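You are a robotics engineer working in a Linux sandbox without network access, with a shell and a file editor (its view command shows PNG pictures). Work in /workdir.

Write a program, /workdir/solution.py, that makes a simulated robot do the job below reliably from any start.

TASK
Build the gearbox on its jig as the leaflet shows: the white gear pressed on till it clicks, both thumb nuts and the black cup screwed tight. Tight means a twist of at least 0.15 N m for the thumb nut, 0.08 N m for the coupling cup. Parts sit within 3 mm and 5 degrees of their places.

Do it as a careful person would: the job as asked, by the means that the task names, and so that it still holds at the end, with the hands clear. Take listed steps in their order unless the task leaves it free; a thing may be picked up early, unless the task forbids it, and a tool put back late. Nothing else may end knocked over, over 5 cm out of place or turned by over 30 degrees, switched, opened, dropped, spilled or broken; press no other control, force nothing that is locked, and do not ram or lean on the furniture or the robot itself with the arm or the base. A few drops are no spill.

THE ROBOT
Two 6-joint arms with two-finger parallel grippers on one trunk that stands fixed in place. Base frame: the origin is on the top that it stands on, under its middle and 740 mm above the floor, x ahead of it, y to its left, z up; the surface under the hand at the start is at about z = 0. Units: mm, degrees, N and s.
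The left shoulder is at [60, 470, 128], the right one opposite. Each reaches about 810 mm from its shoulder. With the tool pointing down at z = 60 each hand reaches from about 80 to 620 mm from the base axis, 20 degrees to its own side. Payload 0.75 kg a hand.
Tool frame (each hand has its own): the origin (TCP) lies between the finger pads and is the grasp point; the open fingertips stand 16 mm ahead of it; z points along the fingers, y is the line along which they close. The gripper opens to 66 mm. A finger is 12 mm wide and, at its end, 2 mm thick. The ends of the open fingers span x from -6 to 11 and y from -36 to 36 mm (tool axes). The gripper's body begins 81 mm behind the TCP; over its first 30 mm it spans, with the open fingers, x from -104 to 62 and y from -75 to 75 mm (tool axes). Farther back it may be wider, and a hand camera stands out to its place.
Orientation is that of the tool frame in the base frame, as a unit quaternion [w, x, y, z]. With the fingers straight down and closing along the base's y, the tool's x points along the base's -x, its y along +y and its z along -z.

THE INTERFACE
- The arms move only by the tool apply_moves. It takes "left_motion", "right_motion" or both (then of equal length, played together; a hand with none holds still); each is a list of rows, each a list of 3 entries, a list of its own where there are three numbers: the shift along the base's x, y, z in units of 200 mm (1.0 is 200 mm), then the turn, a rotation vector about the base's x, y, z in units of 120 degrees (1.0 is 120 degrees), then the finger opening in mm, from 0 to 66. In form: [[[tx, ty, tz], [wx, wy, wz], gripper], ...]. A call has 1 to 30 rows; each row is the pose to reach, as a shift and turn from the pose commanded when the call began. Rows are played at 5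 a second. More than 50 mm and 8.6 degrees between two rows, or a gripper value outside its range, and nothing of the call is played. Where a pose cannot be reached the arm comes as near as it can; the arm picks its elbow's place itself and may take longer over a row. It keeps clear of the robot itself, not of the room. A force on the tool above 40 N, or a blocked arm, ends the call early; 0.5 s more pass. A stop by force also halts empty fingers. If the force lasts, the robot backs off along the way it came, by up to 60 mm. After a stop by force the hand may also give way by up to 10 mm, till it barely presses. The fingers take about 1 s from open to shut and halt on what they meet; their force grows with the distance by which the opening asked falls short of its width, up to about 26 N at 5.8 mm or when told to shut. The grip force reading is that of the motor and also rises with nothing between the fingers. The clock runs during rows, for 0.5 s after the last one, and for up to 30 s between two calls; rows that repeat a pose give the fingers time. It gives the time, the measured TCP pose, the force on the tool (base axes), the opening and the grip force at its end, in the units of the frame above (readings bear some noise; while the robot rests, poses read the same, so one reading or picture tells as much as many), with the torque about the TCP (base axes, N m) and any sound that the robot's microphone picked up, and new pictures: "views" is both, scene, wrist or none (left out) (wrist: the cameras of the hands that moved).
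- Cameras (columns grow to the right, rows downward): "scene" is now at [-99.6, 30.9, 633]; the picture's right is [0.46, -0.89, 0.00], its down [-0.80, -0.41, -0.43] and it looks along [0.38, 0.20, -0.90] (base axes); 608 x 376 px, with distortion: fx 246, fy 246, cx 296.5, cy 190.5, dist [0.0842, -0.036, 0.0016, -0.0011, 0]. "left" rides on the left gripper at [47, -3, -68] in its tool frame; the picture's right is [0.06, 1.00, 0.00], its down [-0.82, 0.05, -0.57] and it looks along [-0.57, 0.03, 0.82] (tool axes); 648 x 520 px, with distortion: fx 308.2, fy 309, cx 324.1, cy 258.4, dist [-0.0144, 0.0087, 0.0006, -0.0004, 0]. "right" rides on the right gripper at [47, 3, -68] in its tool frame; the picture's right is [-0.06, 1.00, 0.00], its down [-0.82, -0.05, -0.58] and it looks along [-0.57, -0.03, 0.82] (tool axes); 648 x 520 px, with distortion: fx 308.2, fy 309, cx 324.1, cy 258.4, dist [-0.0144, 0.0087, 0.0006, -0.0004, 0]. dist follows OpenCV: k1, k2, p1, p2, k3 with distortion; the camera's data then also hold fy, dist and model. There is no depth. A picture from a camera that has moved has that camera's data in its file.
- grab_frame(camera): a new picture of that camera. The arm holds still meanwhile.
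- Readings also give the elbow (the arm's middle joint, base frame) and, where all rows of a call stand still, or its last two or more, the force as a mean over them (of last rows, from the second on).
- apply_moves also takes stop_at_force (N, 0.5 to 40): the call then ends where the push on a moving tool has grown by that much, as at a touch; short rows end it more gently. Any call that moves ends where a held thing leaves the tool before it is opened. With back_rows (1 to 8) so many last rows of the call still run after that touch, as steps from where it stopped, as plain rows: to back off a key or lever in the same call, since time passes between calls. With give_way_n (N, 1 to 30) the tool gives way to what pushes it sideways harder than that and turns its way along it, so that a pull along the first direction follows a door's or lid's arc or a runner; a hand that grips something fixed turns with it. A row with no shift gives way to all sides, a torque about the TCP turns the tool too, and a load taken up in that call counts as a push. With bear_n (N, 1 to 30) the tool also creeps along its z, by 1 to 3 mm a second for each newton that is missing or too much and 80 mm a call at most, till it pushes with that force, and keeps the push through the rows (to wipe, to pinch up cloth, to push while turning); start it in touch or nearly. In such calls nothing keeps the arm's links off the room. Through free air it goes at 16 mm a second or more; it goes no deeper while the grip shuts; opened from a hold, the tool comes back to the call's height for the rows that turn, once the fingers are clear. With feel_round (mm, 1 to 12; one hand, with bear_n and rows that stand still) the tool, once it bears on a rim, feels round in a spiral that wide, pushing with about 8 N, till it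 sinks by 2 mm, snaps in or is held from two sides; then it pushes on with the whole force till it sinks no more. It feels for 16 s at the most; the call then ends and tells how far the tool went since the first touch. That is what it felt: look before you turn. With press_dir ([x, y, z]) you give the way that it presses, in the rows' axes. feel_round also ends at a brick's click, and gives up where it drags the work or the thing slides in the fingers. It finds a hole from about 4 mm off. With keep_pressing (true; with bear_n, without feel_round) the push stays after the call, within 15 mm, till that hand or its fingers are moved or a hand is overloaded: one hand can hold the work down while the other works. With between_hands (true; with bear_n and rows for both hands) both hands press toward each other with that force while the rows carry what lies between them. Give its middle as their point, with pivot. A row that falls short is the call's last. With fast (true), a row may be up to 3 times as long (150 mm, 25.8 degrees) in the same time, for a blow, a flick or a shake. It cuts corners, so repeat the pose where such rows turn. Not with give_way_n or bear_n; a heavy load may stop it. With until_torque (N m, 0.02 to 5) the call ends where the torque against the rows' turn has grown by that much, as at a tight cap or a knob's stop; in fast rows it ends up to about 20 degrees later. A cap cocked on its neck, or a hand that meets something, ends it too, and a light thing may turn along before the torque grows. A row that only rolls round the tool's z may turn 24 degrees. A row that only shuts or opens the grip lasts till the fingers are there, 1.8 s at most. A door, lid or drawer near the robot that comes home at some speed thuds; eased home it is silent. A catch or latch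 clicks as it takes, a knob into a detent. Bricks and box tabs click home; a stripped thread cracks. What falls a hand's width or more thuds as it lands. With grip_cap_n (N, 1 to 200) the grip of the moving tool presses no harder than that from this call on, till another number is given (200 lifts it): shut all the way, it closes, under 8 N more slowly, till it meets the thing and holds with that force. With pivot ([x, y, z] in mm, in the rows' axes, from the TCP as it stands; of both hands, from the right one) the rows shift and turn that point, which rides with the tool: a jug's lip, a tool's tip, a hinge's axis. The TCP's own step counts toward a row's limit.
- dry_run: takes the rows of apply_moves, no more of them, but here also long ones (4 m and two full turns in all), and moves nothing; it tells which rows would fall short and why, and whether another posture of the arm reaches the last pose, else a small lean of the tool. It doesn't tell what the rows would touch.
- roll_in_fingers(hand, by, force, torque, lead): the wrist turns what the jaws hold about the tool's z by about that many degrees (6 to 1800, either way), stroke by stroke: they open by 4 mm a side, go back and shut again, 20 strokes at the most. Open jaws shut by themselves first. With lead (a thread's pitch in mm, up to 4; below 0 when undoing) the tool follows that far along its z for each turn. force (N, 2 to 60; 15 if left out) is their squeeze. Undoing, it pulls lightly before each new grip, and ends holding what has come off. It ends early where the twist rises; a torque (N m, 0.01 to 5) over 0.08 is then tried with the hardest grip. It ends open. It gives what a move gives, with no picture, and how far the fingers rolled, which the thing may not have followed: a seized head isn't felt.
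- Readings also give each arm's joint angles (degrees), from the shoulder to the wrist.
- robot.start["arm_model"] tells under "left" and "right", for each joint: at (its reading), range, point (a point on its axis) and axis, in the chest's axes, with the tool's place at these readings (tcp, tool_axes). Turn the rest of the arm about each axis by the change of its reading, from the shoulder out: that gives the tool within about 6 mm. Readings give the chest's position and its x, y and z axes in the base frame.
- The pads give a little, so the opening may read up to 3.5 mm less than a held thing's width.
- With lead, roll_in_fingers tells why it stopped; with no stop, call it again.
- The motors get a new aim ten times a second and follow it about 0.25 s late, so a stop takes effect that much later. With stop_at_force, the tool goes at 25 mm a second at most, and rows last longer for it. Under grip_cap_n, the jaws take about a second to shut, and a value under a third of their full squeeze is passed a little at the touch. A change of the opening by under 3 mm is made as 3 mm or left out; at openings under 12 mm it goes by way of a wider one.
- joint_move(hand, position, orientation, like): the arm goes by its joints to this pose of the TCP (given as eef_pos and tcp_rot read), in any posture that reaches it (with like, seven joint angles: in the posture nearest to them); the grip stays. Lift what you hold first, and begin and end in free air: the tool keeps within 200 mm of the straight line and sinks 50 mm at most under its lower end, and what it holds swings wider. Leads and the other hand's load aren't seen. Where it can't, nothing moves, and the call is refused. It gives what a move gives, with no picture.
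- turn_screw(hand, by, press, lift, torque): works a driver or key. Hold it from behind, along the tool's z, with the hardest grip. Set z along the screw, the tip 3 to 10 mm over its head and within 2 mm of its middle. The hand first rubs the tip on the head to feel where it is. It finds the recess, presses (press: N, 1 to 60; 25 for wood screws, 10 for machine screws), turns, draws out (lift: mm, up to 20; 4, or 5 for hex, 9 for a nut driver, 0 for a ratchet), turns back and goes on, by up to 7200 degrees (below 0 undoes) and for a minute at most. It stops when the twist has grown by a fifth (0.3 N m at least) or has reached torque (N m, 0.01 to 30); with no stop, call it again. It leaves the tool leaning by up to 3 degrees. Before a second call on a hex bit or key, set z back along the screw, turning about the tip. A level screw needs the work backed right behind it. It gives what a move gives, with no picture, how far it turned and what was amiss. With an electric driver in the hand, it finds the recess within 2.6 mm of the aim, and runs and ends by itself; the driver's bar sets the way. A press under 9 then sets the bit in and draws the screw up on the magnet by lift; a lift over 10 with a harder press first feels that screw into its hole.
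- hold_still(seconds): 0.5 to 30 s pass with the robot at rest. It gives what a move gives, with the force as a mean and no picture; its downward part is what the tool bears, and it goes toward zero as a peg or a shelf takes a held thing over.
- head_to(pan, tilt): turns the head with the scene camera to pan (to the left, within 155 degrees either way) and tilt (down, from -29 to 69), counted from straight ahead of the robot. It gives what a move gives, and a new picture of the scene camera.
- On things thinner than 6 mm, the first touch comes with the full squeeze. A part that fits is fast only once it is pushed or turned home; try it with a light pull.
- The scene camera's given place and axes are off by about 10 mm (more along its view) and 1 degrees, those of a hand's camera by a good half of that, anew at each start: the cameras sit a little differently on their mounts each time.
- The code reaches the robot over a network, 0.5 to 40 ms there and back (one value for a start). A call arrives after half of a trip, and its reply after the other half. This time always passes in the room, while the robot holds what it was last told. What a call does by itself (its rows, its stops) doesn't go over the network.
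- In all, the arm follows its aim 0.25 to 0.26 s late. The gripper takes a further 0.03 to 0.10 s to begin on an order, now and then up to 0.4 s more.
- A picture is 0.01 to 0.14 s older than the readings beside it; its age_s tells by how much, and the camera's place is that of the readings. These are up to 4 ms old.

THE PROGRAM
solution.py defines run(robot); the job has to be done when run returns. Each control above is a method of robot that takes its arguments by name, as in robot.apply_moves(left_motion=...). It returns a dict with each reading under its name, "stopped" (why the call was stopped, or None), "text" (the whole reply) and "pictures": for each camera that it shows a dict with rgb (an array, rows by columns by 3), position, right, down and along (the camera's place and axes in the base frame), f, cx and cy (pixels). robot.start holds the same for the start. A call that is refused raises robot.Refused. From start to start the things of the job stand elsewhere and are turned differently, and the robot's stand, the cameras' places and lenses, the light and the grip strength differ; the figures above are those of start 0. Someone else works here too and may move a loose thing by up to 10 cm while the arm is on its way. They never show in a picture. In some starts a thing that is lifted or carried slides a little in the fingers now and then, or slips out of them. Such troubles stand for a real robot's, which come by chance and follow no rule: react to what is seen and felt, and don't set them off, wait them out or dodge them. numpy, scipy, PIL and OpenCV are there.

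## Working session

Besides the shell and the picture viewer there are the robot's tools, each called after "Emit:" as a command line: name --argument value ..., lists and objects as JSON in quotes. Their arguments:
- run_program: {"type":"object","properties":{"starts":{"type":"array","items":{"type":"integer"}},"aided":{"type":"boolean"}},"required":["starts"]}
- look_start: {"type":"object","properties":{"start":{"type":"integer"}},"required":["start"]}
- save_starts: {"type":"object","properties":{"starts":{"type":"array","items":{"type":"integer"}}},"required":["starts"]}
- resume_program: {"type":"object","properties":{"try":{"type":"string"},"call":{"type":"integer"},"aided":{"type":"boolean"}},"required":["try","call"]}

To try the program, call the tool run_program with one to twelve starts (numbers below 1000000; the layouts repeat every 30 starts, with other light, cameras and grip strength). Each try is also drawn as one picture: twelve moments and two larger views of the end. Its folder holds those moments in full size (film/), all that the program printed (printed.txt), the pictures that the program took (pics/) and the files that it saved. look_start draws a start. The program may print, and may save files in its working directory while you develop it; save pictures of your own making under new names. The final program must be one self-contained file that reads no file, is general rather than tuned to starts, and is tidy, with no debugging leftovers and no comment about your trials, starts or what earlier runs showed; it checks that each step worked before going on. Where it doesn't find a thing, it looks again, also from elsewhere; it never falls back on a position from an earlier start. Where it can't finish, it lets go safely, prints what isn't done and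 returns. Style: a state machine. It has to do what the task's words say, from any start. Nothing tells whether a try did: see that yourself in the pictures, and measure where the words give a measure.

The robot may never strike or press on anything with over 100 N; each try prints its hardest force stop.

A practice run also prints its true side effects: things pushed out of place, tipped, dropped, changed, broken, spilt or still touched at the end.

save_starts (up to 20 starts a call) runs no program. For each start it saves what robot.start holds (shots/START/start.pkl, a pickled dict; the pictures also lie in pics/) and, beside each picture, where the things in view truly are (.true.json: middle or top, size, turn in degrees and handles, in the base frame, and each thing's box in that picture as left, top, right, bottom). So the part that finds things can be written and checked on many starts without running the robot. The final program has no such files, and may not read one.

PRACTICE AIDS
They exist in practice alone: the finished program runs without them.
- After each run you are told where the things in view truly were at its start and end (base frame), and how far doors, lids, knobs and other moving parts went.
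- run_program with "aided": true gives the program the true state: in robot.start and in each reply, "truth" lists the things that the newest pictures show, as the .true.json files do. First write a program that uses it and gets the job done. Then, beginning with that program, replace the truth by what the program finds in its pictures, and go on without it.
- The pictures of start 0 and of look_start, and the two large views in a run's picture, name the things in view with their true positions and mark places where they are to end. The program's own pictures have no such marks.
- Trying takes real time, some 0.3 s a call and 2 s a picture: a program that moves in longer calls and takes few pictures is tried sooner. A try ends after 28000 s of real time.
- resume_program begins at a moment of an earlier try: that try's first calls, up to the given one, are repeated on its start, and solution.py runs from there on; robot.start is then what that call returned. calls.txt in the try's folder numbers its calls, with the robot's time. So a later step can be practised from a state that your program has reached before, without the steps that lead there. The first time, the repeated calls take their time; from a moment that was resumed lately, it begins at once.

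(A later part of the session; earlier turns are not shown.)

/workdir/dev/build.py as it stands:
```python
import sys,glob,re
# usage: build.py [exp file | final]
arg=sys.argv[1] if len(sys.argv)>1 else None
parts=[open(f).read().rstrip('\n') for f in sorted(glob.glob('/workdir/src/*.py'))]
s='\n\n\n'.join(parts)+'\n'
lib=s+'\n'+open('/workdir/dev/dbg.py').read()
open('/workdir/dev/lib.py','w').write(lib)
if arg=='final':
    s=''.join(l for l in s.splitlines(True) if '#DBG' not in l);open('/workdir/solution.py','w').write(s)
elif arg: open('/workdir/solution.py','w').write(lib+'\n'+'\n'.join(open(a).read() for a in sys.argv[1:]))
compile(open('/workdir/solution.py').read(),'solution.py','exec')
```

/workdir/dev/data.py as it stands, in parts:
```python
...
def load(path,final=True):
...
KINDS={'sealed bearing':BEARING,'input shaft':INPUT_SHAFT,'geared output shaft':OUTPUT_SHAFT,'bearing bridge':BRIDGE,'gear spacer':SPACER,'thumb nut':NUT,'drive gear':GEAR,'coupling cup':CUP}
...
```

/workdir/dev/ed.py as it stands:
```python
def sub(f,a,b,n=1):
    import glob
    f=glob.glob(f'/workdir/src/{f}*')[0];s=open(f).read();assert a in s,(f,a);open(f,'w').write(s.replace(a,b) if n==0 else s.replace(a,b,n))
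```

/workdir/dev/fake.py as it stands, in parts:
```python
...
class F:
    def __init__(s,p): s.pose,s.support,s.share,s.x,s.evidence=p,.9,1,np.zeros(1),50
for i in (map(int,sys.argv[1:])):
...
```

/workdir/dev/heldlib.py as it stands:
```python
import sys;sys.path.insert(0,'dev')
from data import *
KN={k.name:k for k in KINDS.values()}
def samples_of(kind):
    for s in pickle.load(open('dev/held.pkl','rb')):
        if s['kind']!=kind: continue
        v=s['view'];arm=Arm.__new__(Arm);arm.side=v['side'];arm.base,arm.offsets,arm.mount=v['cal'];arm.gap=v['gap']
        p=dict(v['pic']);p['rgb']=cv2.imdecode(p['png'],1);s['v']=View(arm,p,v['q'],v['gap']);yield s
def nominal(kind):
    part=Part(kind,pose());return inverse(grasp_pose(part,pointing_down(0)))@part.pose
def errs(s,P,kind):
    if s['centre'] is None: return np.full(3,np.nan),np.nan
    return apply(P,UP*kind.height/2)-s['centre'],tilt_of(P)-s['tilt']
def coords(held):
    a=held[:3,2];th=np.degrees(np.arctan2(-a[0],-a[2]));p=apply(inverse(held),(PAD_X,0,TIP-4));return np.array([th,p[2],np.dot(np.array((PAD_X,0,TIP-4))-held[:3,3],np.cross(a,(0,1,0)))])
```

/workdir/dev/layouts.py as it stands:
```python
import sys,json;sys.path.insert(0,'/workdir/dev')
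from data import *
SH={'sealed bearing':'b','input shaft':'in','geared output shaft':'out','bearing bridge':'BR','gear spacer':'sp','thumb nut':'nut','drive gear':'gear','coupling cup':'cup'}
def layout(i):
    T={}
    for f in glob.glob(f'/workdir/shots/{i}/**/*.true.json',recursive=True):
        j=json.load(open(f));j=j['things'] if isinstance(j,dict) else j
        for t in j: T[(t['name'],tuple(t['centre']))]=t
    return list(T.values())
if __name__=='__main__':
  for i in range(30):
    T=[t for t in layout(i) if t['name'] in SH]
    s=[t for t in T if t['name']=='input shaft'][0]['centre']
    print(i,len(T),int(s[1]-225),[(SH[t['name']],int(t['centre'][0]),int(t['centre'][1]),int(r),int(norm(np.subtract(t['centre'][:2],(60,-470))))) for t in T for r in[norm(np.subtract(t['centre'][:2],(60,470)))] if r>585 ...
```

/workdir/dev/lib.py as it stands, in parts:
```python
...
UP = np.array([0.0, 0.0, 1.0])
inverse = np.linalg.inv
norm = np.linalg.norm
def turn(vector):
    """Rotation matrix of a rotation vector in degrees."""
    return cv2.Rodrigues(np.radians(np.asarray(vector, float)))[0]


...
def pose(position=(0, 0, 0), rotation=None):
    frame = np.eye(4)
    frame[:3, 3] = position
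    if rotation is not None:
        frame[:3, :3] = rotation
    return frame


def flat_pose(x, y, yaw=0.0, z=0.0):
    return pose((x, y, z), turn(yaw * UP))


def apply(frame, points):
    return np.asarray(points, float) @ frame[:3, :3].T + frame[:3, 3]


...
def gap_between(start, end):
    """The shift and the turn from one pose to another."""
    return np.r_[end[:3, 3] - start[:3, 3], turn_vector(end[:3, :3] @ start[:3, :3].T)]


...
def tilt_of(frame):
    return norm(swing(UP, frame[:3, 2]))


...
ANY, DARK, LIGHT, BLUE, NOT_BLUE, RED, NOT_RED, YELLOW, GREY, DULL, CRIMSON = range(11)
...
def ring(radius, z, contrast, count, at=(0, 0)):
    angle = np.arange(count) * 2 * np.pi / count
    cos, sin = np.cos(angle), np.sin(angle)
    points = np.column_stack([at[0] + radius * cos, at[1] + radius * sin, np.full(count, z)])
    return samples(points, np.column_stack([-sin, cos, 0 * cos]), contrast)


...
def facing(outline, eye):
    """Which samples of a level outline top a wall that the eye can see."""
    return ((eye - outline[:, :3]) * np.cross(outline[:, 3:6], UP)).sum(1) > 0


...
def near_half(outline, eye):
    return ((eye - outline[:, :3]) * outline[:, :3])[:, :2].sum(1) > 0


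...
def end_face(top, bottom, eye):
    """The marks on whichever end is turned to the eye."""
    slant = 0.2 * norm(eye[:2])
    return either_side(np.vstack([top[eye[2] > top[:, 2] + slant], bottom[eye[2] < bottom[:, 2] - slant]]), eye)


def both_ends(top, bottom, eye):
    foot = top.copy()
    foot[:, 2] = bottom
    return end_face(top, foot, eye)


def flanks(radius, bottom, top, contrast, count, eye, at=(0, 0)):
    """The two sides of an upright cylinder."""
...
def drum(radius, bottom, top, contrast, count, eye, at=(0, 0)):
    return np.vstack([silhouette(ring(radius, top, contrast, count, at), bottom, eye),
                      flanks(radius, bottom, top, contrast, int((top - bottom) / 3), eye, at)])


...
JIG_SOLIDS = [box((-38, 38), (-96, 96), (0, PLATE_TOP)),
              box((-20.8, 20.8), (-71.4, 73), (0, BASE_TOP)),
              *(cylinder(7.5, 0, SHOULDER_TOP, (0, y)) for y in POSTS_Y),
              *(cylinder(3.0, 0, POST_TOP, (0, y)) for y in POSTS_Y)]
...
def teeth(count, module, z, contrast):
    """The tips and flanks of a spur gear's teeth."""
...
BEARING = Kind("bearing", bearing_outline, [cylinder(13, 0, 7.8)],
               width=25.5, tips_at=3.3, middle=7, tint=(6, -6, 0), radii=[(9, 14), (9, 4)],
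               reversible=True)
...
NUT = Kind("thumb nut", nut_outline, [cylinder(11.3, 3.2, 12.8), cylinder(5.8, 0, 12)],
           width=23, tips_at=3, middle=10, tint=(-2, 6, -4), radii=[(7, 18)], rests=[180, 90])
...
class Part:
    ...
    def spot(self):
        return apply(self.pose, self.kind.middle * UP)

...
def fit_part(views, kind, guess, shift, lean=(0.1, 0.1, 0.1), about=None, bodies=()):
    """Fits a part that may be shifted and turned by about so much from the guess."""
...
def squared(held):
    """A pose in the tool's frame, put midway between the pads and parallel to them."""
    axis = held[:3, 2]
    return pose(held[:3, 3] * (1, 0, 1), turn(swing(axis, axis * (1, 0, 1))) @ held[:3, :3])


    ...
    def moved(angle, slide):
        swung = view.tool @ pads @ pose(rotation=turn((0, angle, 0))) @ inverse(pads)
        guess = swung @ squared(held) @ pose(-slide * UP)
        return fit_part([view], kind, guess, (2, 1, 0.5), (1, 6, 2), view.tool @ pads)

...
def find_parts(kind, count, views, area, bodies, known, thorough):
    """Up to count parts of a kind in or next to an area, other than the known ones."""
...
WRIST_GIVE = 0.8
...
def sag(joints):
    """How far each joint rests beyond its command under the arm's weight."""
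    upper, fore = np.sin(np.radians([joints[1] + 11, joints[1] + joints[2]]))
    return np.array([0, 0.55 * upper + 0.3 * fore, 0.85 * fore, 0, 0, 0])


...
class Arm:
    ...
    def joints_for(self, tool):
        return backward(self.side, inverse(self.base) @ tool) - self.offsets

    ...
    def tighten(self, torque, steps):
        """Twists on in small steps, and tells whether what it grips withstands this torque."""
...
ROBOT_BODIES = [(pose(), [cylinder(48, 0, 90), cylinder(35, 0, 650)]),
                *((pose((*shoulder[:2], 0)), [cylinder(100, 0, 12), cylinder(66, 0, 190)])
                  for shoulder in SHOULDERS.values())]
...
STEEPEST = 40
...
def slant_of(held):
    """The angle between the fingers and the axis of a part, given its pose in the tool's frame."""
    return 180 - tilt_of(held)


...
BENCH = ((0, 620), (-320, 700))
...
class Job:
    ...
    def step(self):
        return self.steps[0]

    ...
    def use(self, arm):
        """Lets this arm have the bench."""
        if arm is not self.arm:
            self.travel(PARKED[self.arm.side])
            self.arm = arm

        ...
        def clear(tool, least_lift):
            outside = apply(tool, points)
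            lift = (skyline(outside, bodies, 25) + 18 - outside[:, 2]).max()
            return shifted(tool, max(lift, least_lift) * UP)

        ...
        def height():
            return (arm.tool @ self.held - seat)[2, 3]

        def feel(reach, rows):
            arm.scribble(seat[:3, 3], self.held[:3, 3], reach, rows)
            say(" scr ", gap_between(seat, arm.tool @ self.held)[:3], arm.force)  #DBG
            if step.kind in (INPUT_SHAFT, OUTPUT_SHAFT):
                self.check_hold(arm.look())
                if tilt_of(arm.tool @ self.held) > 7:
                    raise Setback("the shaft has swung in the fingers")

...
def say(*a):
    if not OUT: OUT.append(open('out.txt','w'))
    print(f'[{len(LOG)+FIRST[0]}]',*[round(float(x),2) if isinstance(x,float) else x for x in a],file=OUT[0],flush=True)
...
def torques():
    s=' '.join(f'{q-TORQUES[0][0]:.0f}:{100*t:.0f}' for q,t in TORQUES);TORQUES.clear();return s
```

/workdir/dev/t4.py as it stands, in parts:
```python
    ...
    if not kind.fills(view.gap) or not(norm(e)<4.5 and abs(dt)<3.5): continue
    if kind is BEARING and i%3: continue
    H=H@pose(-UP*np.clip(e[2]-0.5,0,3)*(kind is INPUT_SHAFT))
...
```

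```bash
cd /workdir && export OMP_NUM_THREADS=1 && python - <<'E'
import sys;sys.path.insert(0,'dev')
from ed import sub
sub('35','''    bore = ring(5.05, 8, DULL, 40)
    return np.vstack([drum(7.95, 1, 8, CRIMSON, 48, eye), both_ends(bore[facing(bore, eye)], 0, eye)])''',
'''    bore = ring(4.7, 8, DULL, 40)
    return np.vstack([drum(7.95, 0.4, 7.6, CRIMSON, 48, eye),
                      both_ends(bore[facing(bore, eye)], 0, eye)])''')
sub('35','''    neck = np.vstack([ring(3.15, 0, DARK, 16), ring(6, 0, ANY, 24)])
    return np.vstack([drum(11.8, 3, 13, YELLOW, 48, eye), end_face(ring(3.15, 13, DARK, 24), neck, eye)])''',
'''    neck = np.vstack([ring(3.15, 0, ANY, 16), ring(6, 0, ANY, 24)])
    return np.vstack([drum(11.8, 3, 13, YELLOW, 48, eye),
                      end_face(ring(3.15, 13, ANY, 24), neck, eye)])''')
sub('35','''    steps = np.vstack([ring(5.95, 31.3, LIGHT, 40), ring(4.8, 60, ANY, 24)])
    top = np.vstack([ring(3.5, 76, ANY, 24), steps[near_half(steps, eye)]])
    parts = [both_ends(teeth(16, 1.25, 26, ANY), 12, eye), flanks(11.1, 12, 26, ANY, 5, eye),''',
'''    steps = np.vstack([ring(6.25, 31.9, LIGHT, 40), ring(4.97, 59.9, ANY, 24)])
    top = np.vstack([ring(3.6, 76.1, ANY, 24), steps[near_half(steps, eye)]])
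    parts = [both_ends(teeth(16, 1.255, 26.3, ANY), 12, eye), flanks(11.15, 12, 26, ANY, 5, eye),''')
sub('35','''    def moved(angle, slide):
        swung = view.tool @ pads @ pose(rotation=turn((0, angle, 0))) @ inverse(pads)
        guess = swung @ squared(held) @ pose(-slide * UP)
        return fit_part([view], kind, guess, (2, 1, 0.5), (1, 6, 2), view.tool @ pads)

    fit = moved(0, 0)
    if fit.support > 0.75:
        return fit
    slides = (-4, 0, 4, 8) if kind.height > 20 else (0, 4)
    other = max((moved(angle, slide) for angle in range(-36, 37, 6) for slide in slides),
                key=lambda fit: fit.evidence)
    return other if other.evidence > 1.25 * fit.evidence + 4 else fit''',
'''    def moved(angle, slide, lean=(1, 6, 2)):
        swung = view.tool @ pads @ pose(rotation=turn((0, angle, 0))) @ inverse(pads)
        guess = swung @ squared(held) @ pose(-slide * UP)
        return fit_part([view], kind, guess, (2, 1, 0.5), lean, view.tool @ pads)

    small, tall = max(kind.height, kind.radius) < 20, kind.height > 20
    fit = moved(0, 0, (0.3, 0.3, 0.3)) if small else moved(0, 0)
    searches = [((-3, 3), (0, 3), 1.1),
                (range(-36, 37, 3 if tall else 6), (-4, 0, 4, 8) if tall else (0, 4), 1.25)]
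    for angles, slides, margin in searches:
        if fit.support < 0.75:
            other = max((moved(angle, slide) for angle in angles for slide in slides),
                        key=lambda fit: fit.evidence)
            fit = other if other.evidence > margin * fit.evidence + 4 else fit
    return fit''')
sub('40','''        self.bearing_down = "bear_n" in options
        astray = stopped or self.bearing_down or "out of reach" in self.reply["text"]''','''        astray = stopped or "bear_n" in options or "out of reach" in self.reply["text"]''')
sub('40','''        centre[4] += WRIST_GIVE * np.cos(np.radians(wanted[3])) * (0.5 if self.bearing_down else 1)
''','''        if not self.bearing_down:
            centre[4] += WRIST_GIVE * np.cos(np.radians(wanted[3]))
''')
sub('40','''bear_n=1, press_dir=[0, 0, -1])
''','''bear_n=1, press_dir=[0, 0, -1])
        self.bearing_down = True
''')
sub('40','''        wanted = self.joints_for(goal)
        centre = wanted - sag(wanted)
        tremor =''','''        wanted, self.bearing_down = self.joints_for(goal), False
        centre = wanted - sag(wanted)
        tremor =''')
sub('60','''            for _ in range(4):
                if through < height() < entry - 3:
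                    feel(0, 12)
            if height() > through + 1:''','''            for reach in (0, 0, 0.8, 1.4):
                if through < height() < entry - 3:
                    feel(reach, 12)
            if height() > max(through + 1, entry - 6):''')
sub('60','[(12.5, 4)]','[(12.5, 2.4)]')
sub('60','[(11, 4)]','[(11, 2.4)]')
sub('60','part.pose @ flat_pose(0, 0, spin), (8, 8, 0.5),','part.pose @ flat_pose(0, 0, spin), (8, 8, 4),')
sub('60','''        if norm(gap_between(grasp, arm.tool)[:3]) > 3:''','''        if norm(gap_between(grasp, arm.tool)[:3]) > 3.5:''')
sub('60','slant_of(self.held) <= self.step.kind.slant\n','slant_of(self.held) < self.step.kind.slant + 5\n')
sub('60','''                detour += 0.15 * slant + max(0.0, slant - STEEPEST) + 16 * end_on
''','''                detour += 0.15 * slant + max(0.0, slant - STEEPEST) + 16 * end_on
                detour += sum(3 + 6 * (norm(axes - other) < 0.6)
                              for user, other in self.tried[:-1] if user is arm)
''')
sub('60','''        self.use(arm)
        say(" plan"''','''        self.tried.append((arm, axes))
        self.use(arm)
        say(" plan"''')
sub('60','''        self.visits = Counter()
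''','''        self.visits, self.tried = Counter(), []
''')
sub('60','''        self.visits.clear()
''','''        self.visits, self.tried = Counter(), []
''')
sub('60','''            self.fastened = near and arm.tighten(step.torque, 8 if resisted else 4)
            if near: say(" proof", self.fastened, torques())  #DBG
            if not self.fastened:
''','''            firm = near and arm.tighten(step.torque, 8 if resisted else 4)
            self.fastened, resisted = firm and resisted, firm
            if near: say(" proof", firm, torques())  #DBG
            if not firm:
''')
E
python dev/build.py && (python dev/t4.py 1 "input shaft" "spacer" 2>&1 | tail -22 & python dev/t4.py 1 "output shaft" "thumb nut" bearing 2>&1 | tail -32 > /tmp/o2; wait; cat /tmp/o2)
```

```text
Still running in the background as job /tmp/bash_jobs.1000/c2d2cd40b76d (pid 8359).
```

```bash
cat /tmp/bash_jobs.1000/c2d2cd40b76d/stdout | cut -c1-140
```

```text
   029_start9 325 [4.17 0.48 1.83 0.87]
Traceback (most recent call last):
  File "/workdir/dev/t4.py", line 11, in <module>
    if ref: H=max(ref[i],key=lambda f:f[1])[3]
                  ~~~^^^
KeyError: 137
output shaft 103 gaps [8.6 8.9 9.1] min support 0.65
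   med [0.   0.01 0.01 0.8 ] bad 0
   med [0.02 0.16 0.11 0.8 ] bad 0
   med [0.02 0.18 0.12 0.8 ] bad 0
   028_start0 317 [0.5  0.29 4.36 0.84]
   032_start1 220 [0.54 0.76 6.35 0.86]
thumb nut 103 gaps [22.2 22.6 23. ] min support 0.55
   med [0.1  0.16 0.15 0.82] bad 1
   med [0.47 0.71 0.93 0.8 ] bad 20
   med [0.32 0.62 1.22 0.82] bad 5
bearing 85 gaps [24.8 25.  25.3] min support 0.88
   med [0.03 0.04 0.13 1.  ] bad 0
   med [1.01 0.88 6.83 0.97] bad 43
   med [0.48 0.7  1.39 1.  ] bad 10
```

```bash
cd /workdir && export OMP_NUM_THREADS=1 && python - <<'E'
import sys;sys.path.insert(0,'dev')
from ed import sub
sub('35','''    small, tall = max(kind.height, kind.radius) < 20, kind.height > 20
    fit = moved(0, 0, (0.3, 0.3, 0.3)) if small else moved(0, 0)
''','''    fit, tall = moved(0, 0), kind.height > 20
    if not tall and kind.radius < 20 and abs(fit.x[4]) < 4.5:
        fit = moved(0, 0, (0.3, 0.3, 0.3))  # a small part doesn't show so slight a lean
''')
E
python dev/build.py; sed -i 's/if ref: H=/if ref and i in ref: H=/; s/if kind is BEARING and i%3: continue/if (kind is BEARING and i%3) or (kind is INPUT_SHAFT and i<137): continue/' dev/t4.py
(timeout 560 python dev/t4.py 1 "input shaft" 2>&1 | tail -12 & (python dev/t4.py 1 spacer 2>&1 | tail -8; cat dev/findtest.py) > /tmp/o2; wait; cat /tmp/o2)
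```

```text
   032_start28 496 [0.41 0.24 5.24 0.93]
   032_start3 461 [0.42 0.16 4.56 0.93]
   032_start4 564 [0.34 0.3  4.07 0.81]
   032_start6 520 [0.38 0.21 4.81 0.94]
spacer 39 gaps [14.8 14.9 15.2] min support 0.62
   med [0.14 0.23 0.26 0.81] bad 7
   med [0.2  0.7  5.8  0.84] bad 20
   med [0.27 1.25 4.84 0.81] bad 17
import sys;sys.path.insert(0,'dev')
from data import *
for s in map(int,sys.argv[1:]):
    d=load(f'007_start{s}');V=[v for v in d['V'] if v.tag in('survey','jig')];out=[];t0=time.time()
    T={(t['name'],tuple(t['centre'])):t for v in V for t in v.truth}.values();B=[(d['jig'],JIG_SOLIDS)]
    for n,k in KINDS.items():
        good=[]
        for p in find_parts(k,{BEARING:4,NUT:2}.get(k,1),V,((0,620),(-320,700)),B,[],False):
            t=min((t for t in T if t['name']==n),key=lambda t:norm((apply(d['W'],t['centre'])-p.spot)[:2]));e=norm((apply(d['W'],t['centre'])-apply(p.pose,UP*k.height/2))[:2])
            good.append(f'{p.support*100:.0f}/{e:.0f}'+(' TILT' if abs(t['tilt']-tilt_of(p.pose))>8 else '')+(f" y{wrap(heading(p.pose[:3,0])-t['yaw']-90-heading(d['W'][:3,0])):.0f}" if k is BRIDGE else ''))
            if k is BRIDGE: good.append(f"flip {confirm(k,[p.pose@flat_pose(0,0,180)],V,B).support*100:.0f}")
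        out.append(n.split()[-1][:3]+' '+' '.join(good))
    print(s,' | '.join(out),int(time.time()-t0),flush=True)
```

```bash
cd /workdir && export OMP_NUM_THREADS=1 && ls runs | grep 007 | tr '\n' ' '; (python dev/t12.py | head -1; timeout 400 python dev/fake.py 16 2>&1 | tail -3) & (timeout 500 python dev/findtest.py $(ls runs | grep 007 | sed 's/.*start//' | head -8 | tr '\n' ' ') > /tmp/o2); wait; cat /tmp/o2
```

```text
007_start11 007_start12 007_start13 007_start15 007_start16 007_start2 007_start21 007_start28 007_start4 007_start5 007_start8 007_start9 input shaft 52 run err, free err, sups [[0.35, 1.17, 1.73], [-0.28, 0.32, 0.97], [0.63, 0.78, 0.84], [0.63, 0.79, 0.84]]
    if not tall and kind.radius < 20 and abs(fit.x[4]) < 4.5:
                                             ~~~~~^^^
IndexError: index 4 is out of bounds for axis 0 with size 1
11 bea 100/1 96/1 95/0 92/3 | sha 76/0 | sha 68/1 | bri 76/1 y-0 flip 60 | spa 88/1 | nut 93/1 70/0 | gea 100/1 | cup 73/1 53
12 bea 100/1 100/1 99/2 96/0 | sha 67/4 | sha 75/1 | bri 78/1 y-0 flip 67 | spa 88/3 | nut 73/1 51/269 TILT | gea 88/1 | cup 80/2 44
13 bea 100/0 100/1 100/1 99/1 | sha 89/1 | sha 83/1 | bri 88/2 y1 flip 72 | spa 89/1 | nut 96/2 91/0 | gea 100/1 | cup 90/4 21
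15 bea 100/1 100/0 100/1 100/0 | sha 87/1 | sha 78/1 | bri 91/1 y0 flip 72 | spa 100/2 | nut 95/0 92/1 | gea 100/1 | cup 97/1 33
16 bea 100/1 100/2 100/1 100/1 | sha 86/1 | sha 77/0 | bri 89/2 y-0 flip 74 | spa 96/2 | nut 95/1 93/3 | gea 100/1 | cup 92/3 25
2 bea 100/1 100/0 100/0 99/0 | sha 92/1 | sha 85/0 | bri 91/1 y0 flip 79 | spa 95/1 | nut 98/1 95/1 | gea 100/1 | cup 96/1 35
21 bea 100/1 100/0 99/0 99/0 | sha 85/0 | sha 78/1 | bri 86/1 y0 flip 67 | spa 99/2 | nut 96/1 84/1 | gea 100/1 | cup 94/0 24
28 bea 100/1 100/1 100/0 100/1 | sha 83/1 | sha 82/1 | bri 88/1 y0 flip 74 | spa 88/1 | nut 95/1 72/1 | gea 100/1 | cup 90/1 34
```

```bash
cd /workdir && export OMP_NUM_THREADS=1 && grep -n "x=np.zeros\|x *= *" dev/fake.py | head; cat > dev/t13.py <<'E'
import sys;sys.path.insert(0,'dev')
from data import *
k={k.name:k for k in KINDS.values()}[sys.argv[1]];n=[n for n in KINDS if KINDS[n] is k][0]
for s in sys.argv[2:]:
    d=load(f'032_start{s}');V=[v for v in d['V'] if v.tag.startswith('survey')];out=[]
    for v in V:
        if v.arm.side=='right': v.arm.base,v.arm.offsets,v.arm.mount=d['right']
    T={(t['name'],tuple(t['centre'])):t for v in V for t in v.truth}.values();B=[(d['jig'],JIG_SOLIDS),*ROBOT_BODIES]
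    for p in find_parts(k,{BEARING:4,NUT:2}.get(k,1)+1,V,BENCH,B,[],False):
        t=min(T,key=lambda t:norm((apply(d['W'],t['centre'])-p.spot)[:2]));e=norm((apply(d['W'],t['centre'])-p.spot)[:2])
        out.append(f"{p.support*100:.0f}/{e:.0f}"+(f" t{tilt_of(p.pose):.0f}" if tilt_of(p.pose)>5 else '')+('' if t['name']==n and e<9 else f" {t['name']} {p.spot.round()}"))
    print(s,' | '.join(out),flush=True)
E
python dev/t13.py "thumb nut" 1 3 4 6 11 12 & python dev/t13.py "thumb nut" 15 16 17 18 23 28 > /tmp/o2; wait; cat /tmp/o2
```

```text
38:        def __init__(s,a,j): s.jig,s.sights,s.fingers,s.misses,s.x=J,[1]*5,1,abs,0
1 94/1 | 94/1
3 94/0 | 89/0
4 92/2 | 91/1
6 96/1 | 94/2 | 54/5 t90 input shaft [414. 446.  11.]
11 89/1 | 87/0 | 50/34 t90 front aerofoil [ 240. -306.   11.]
12 83/1 | 72/1
15 99/0 | 96/1 | 57/28 t90 front aerofoil [ 239. -291.   11.]
16 94/2 | 93/0
17 97/1 | 95/1 | 53/5 input shaft [418. 453.  10.]
18 98/1 | 97/1 | 51/24 t90 front aerofoil [ 243. -288.   11.]
23 96/1 | 89/2 | 57/4 input shaft [403. 500.  10.]
28 96/1 | 79/1 | 53/2 input shaft [414. 444.  10.]
```

```bash
cd /workdir && export OMP_NUM_THREADS=1 && grep -n "zeros(1)" dev/fake.py; sed -i 's/np.zeros(1)/np.zeros(7)/' dev/fake.py; timeout 500 python dev/fake.py 16 2>&1 | tail -3; python dev/build.py dev/none.py
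```

```text
32:    def __init__(s,p): s.pose,s.support,s.share,s.x,s.evidence=p,.9,1,np.zeros(1),50
16 433 766 20 ok ['bridge', 'black cup'] {}
```

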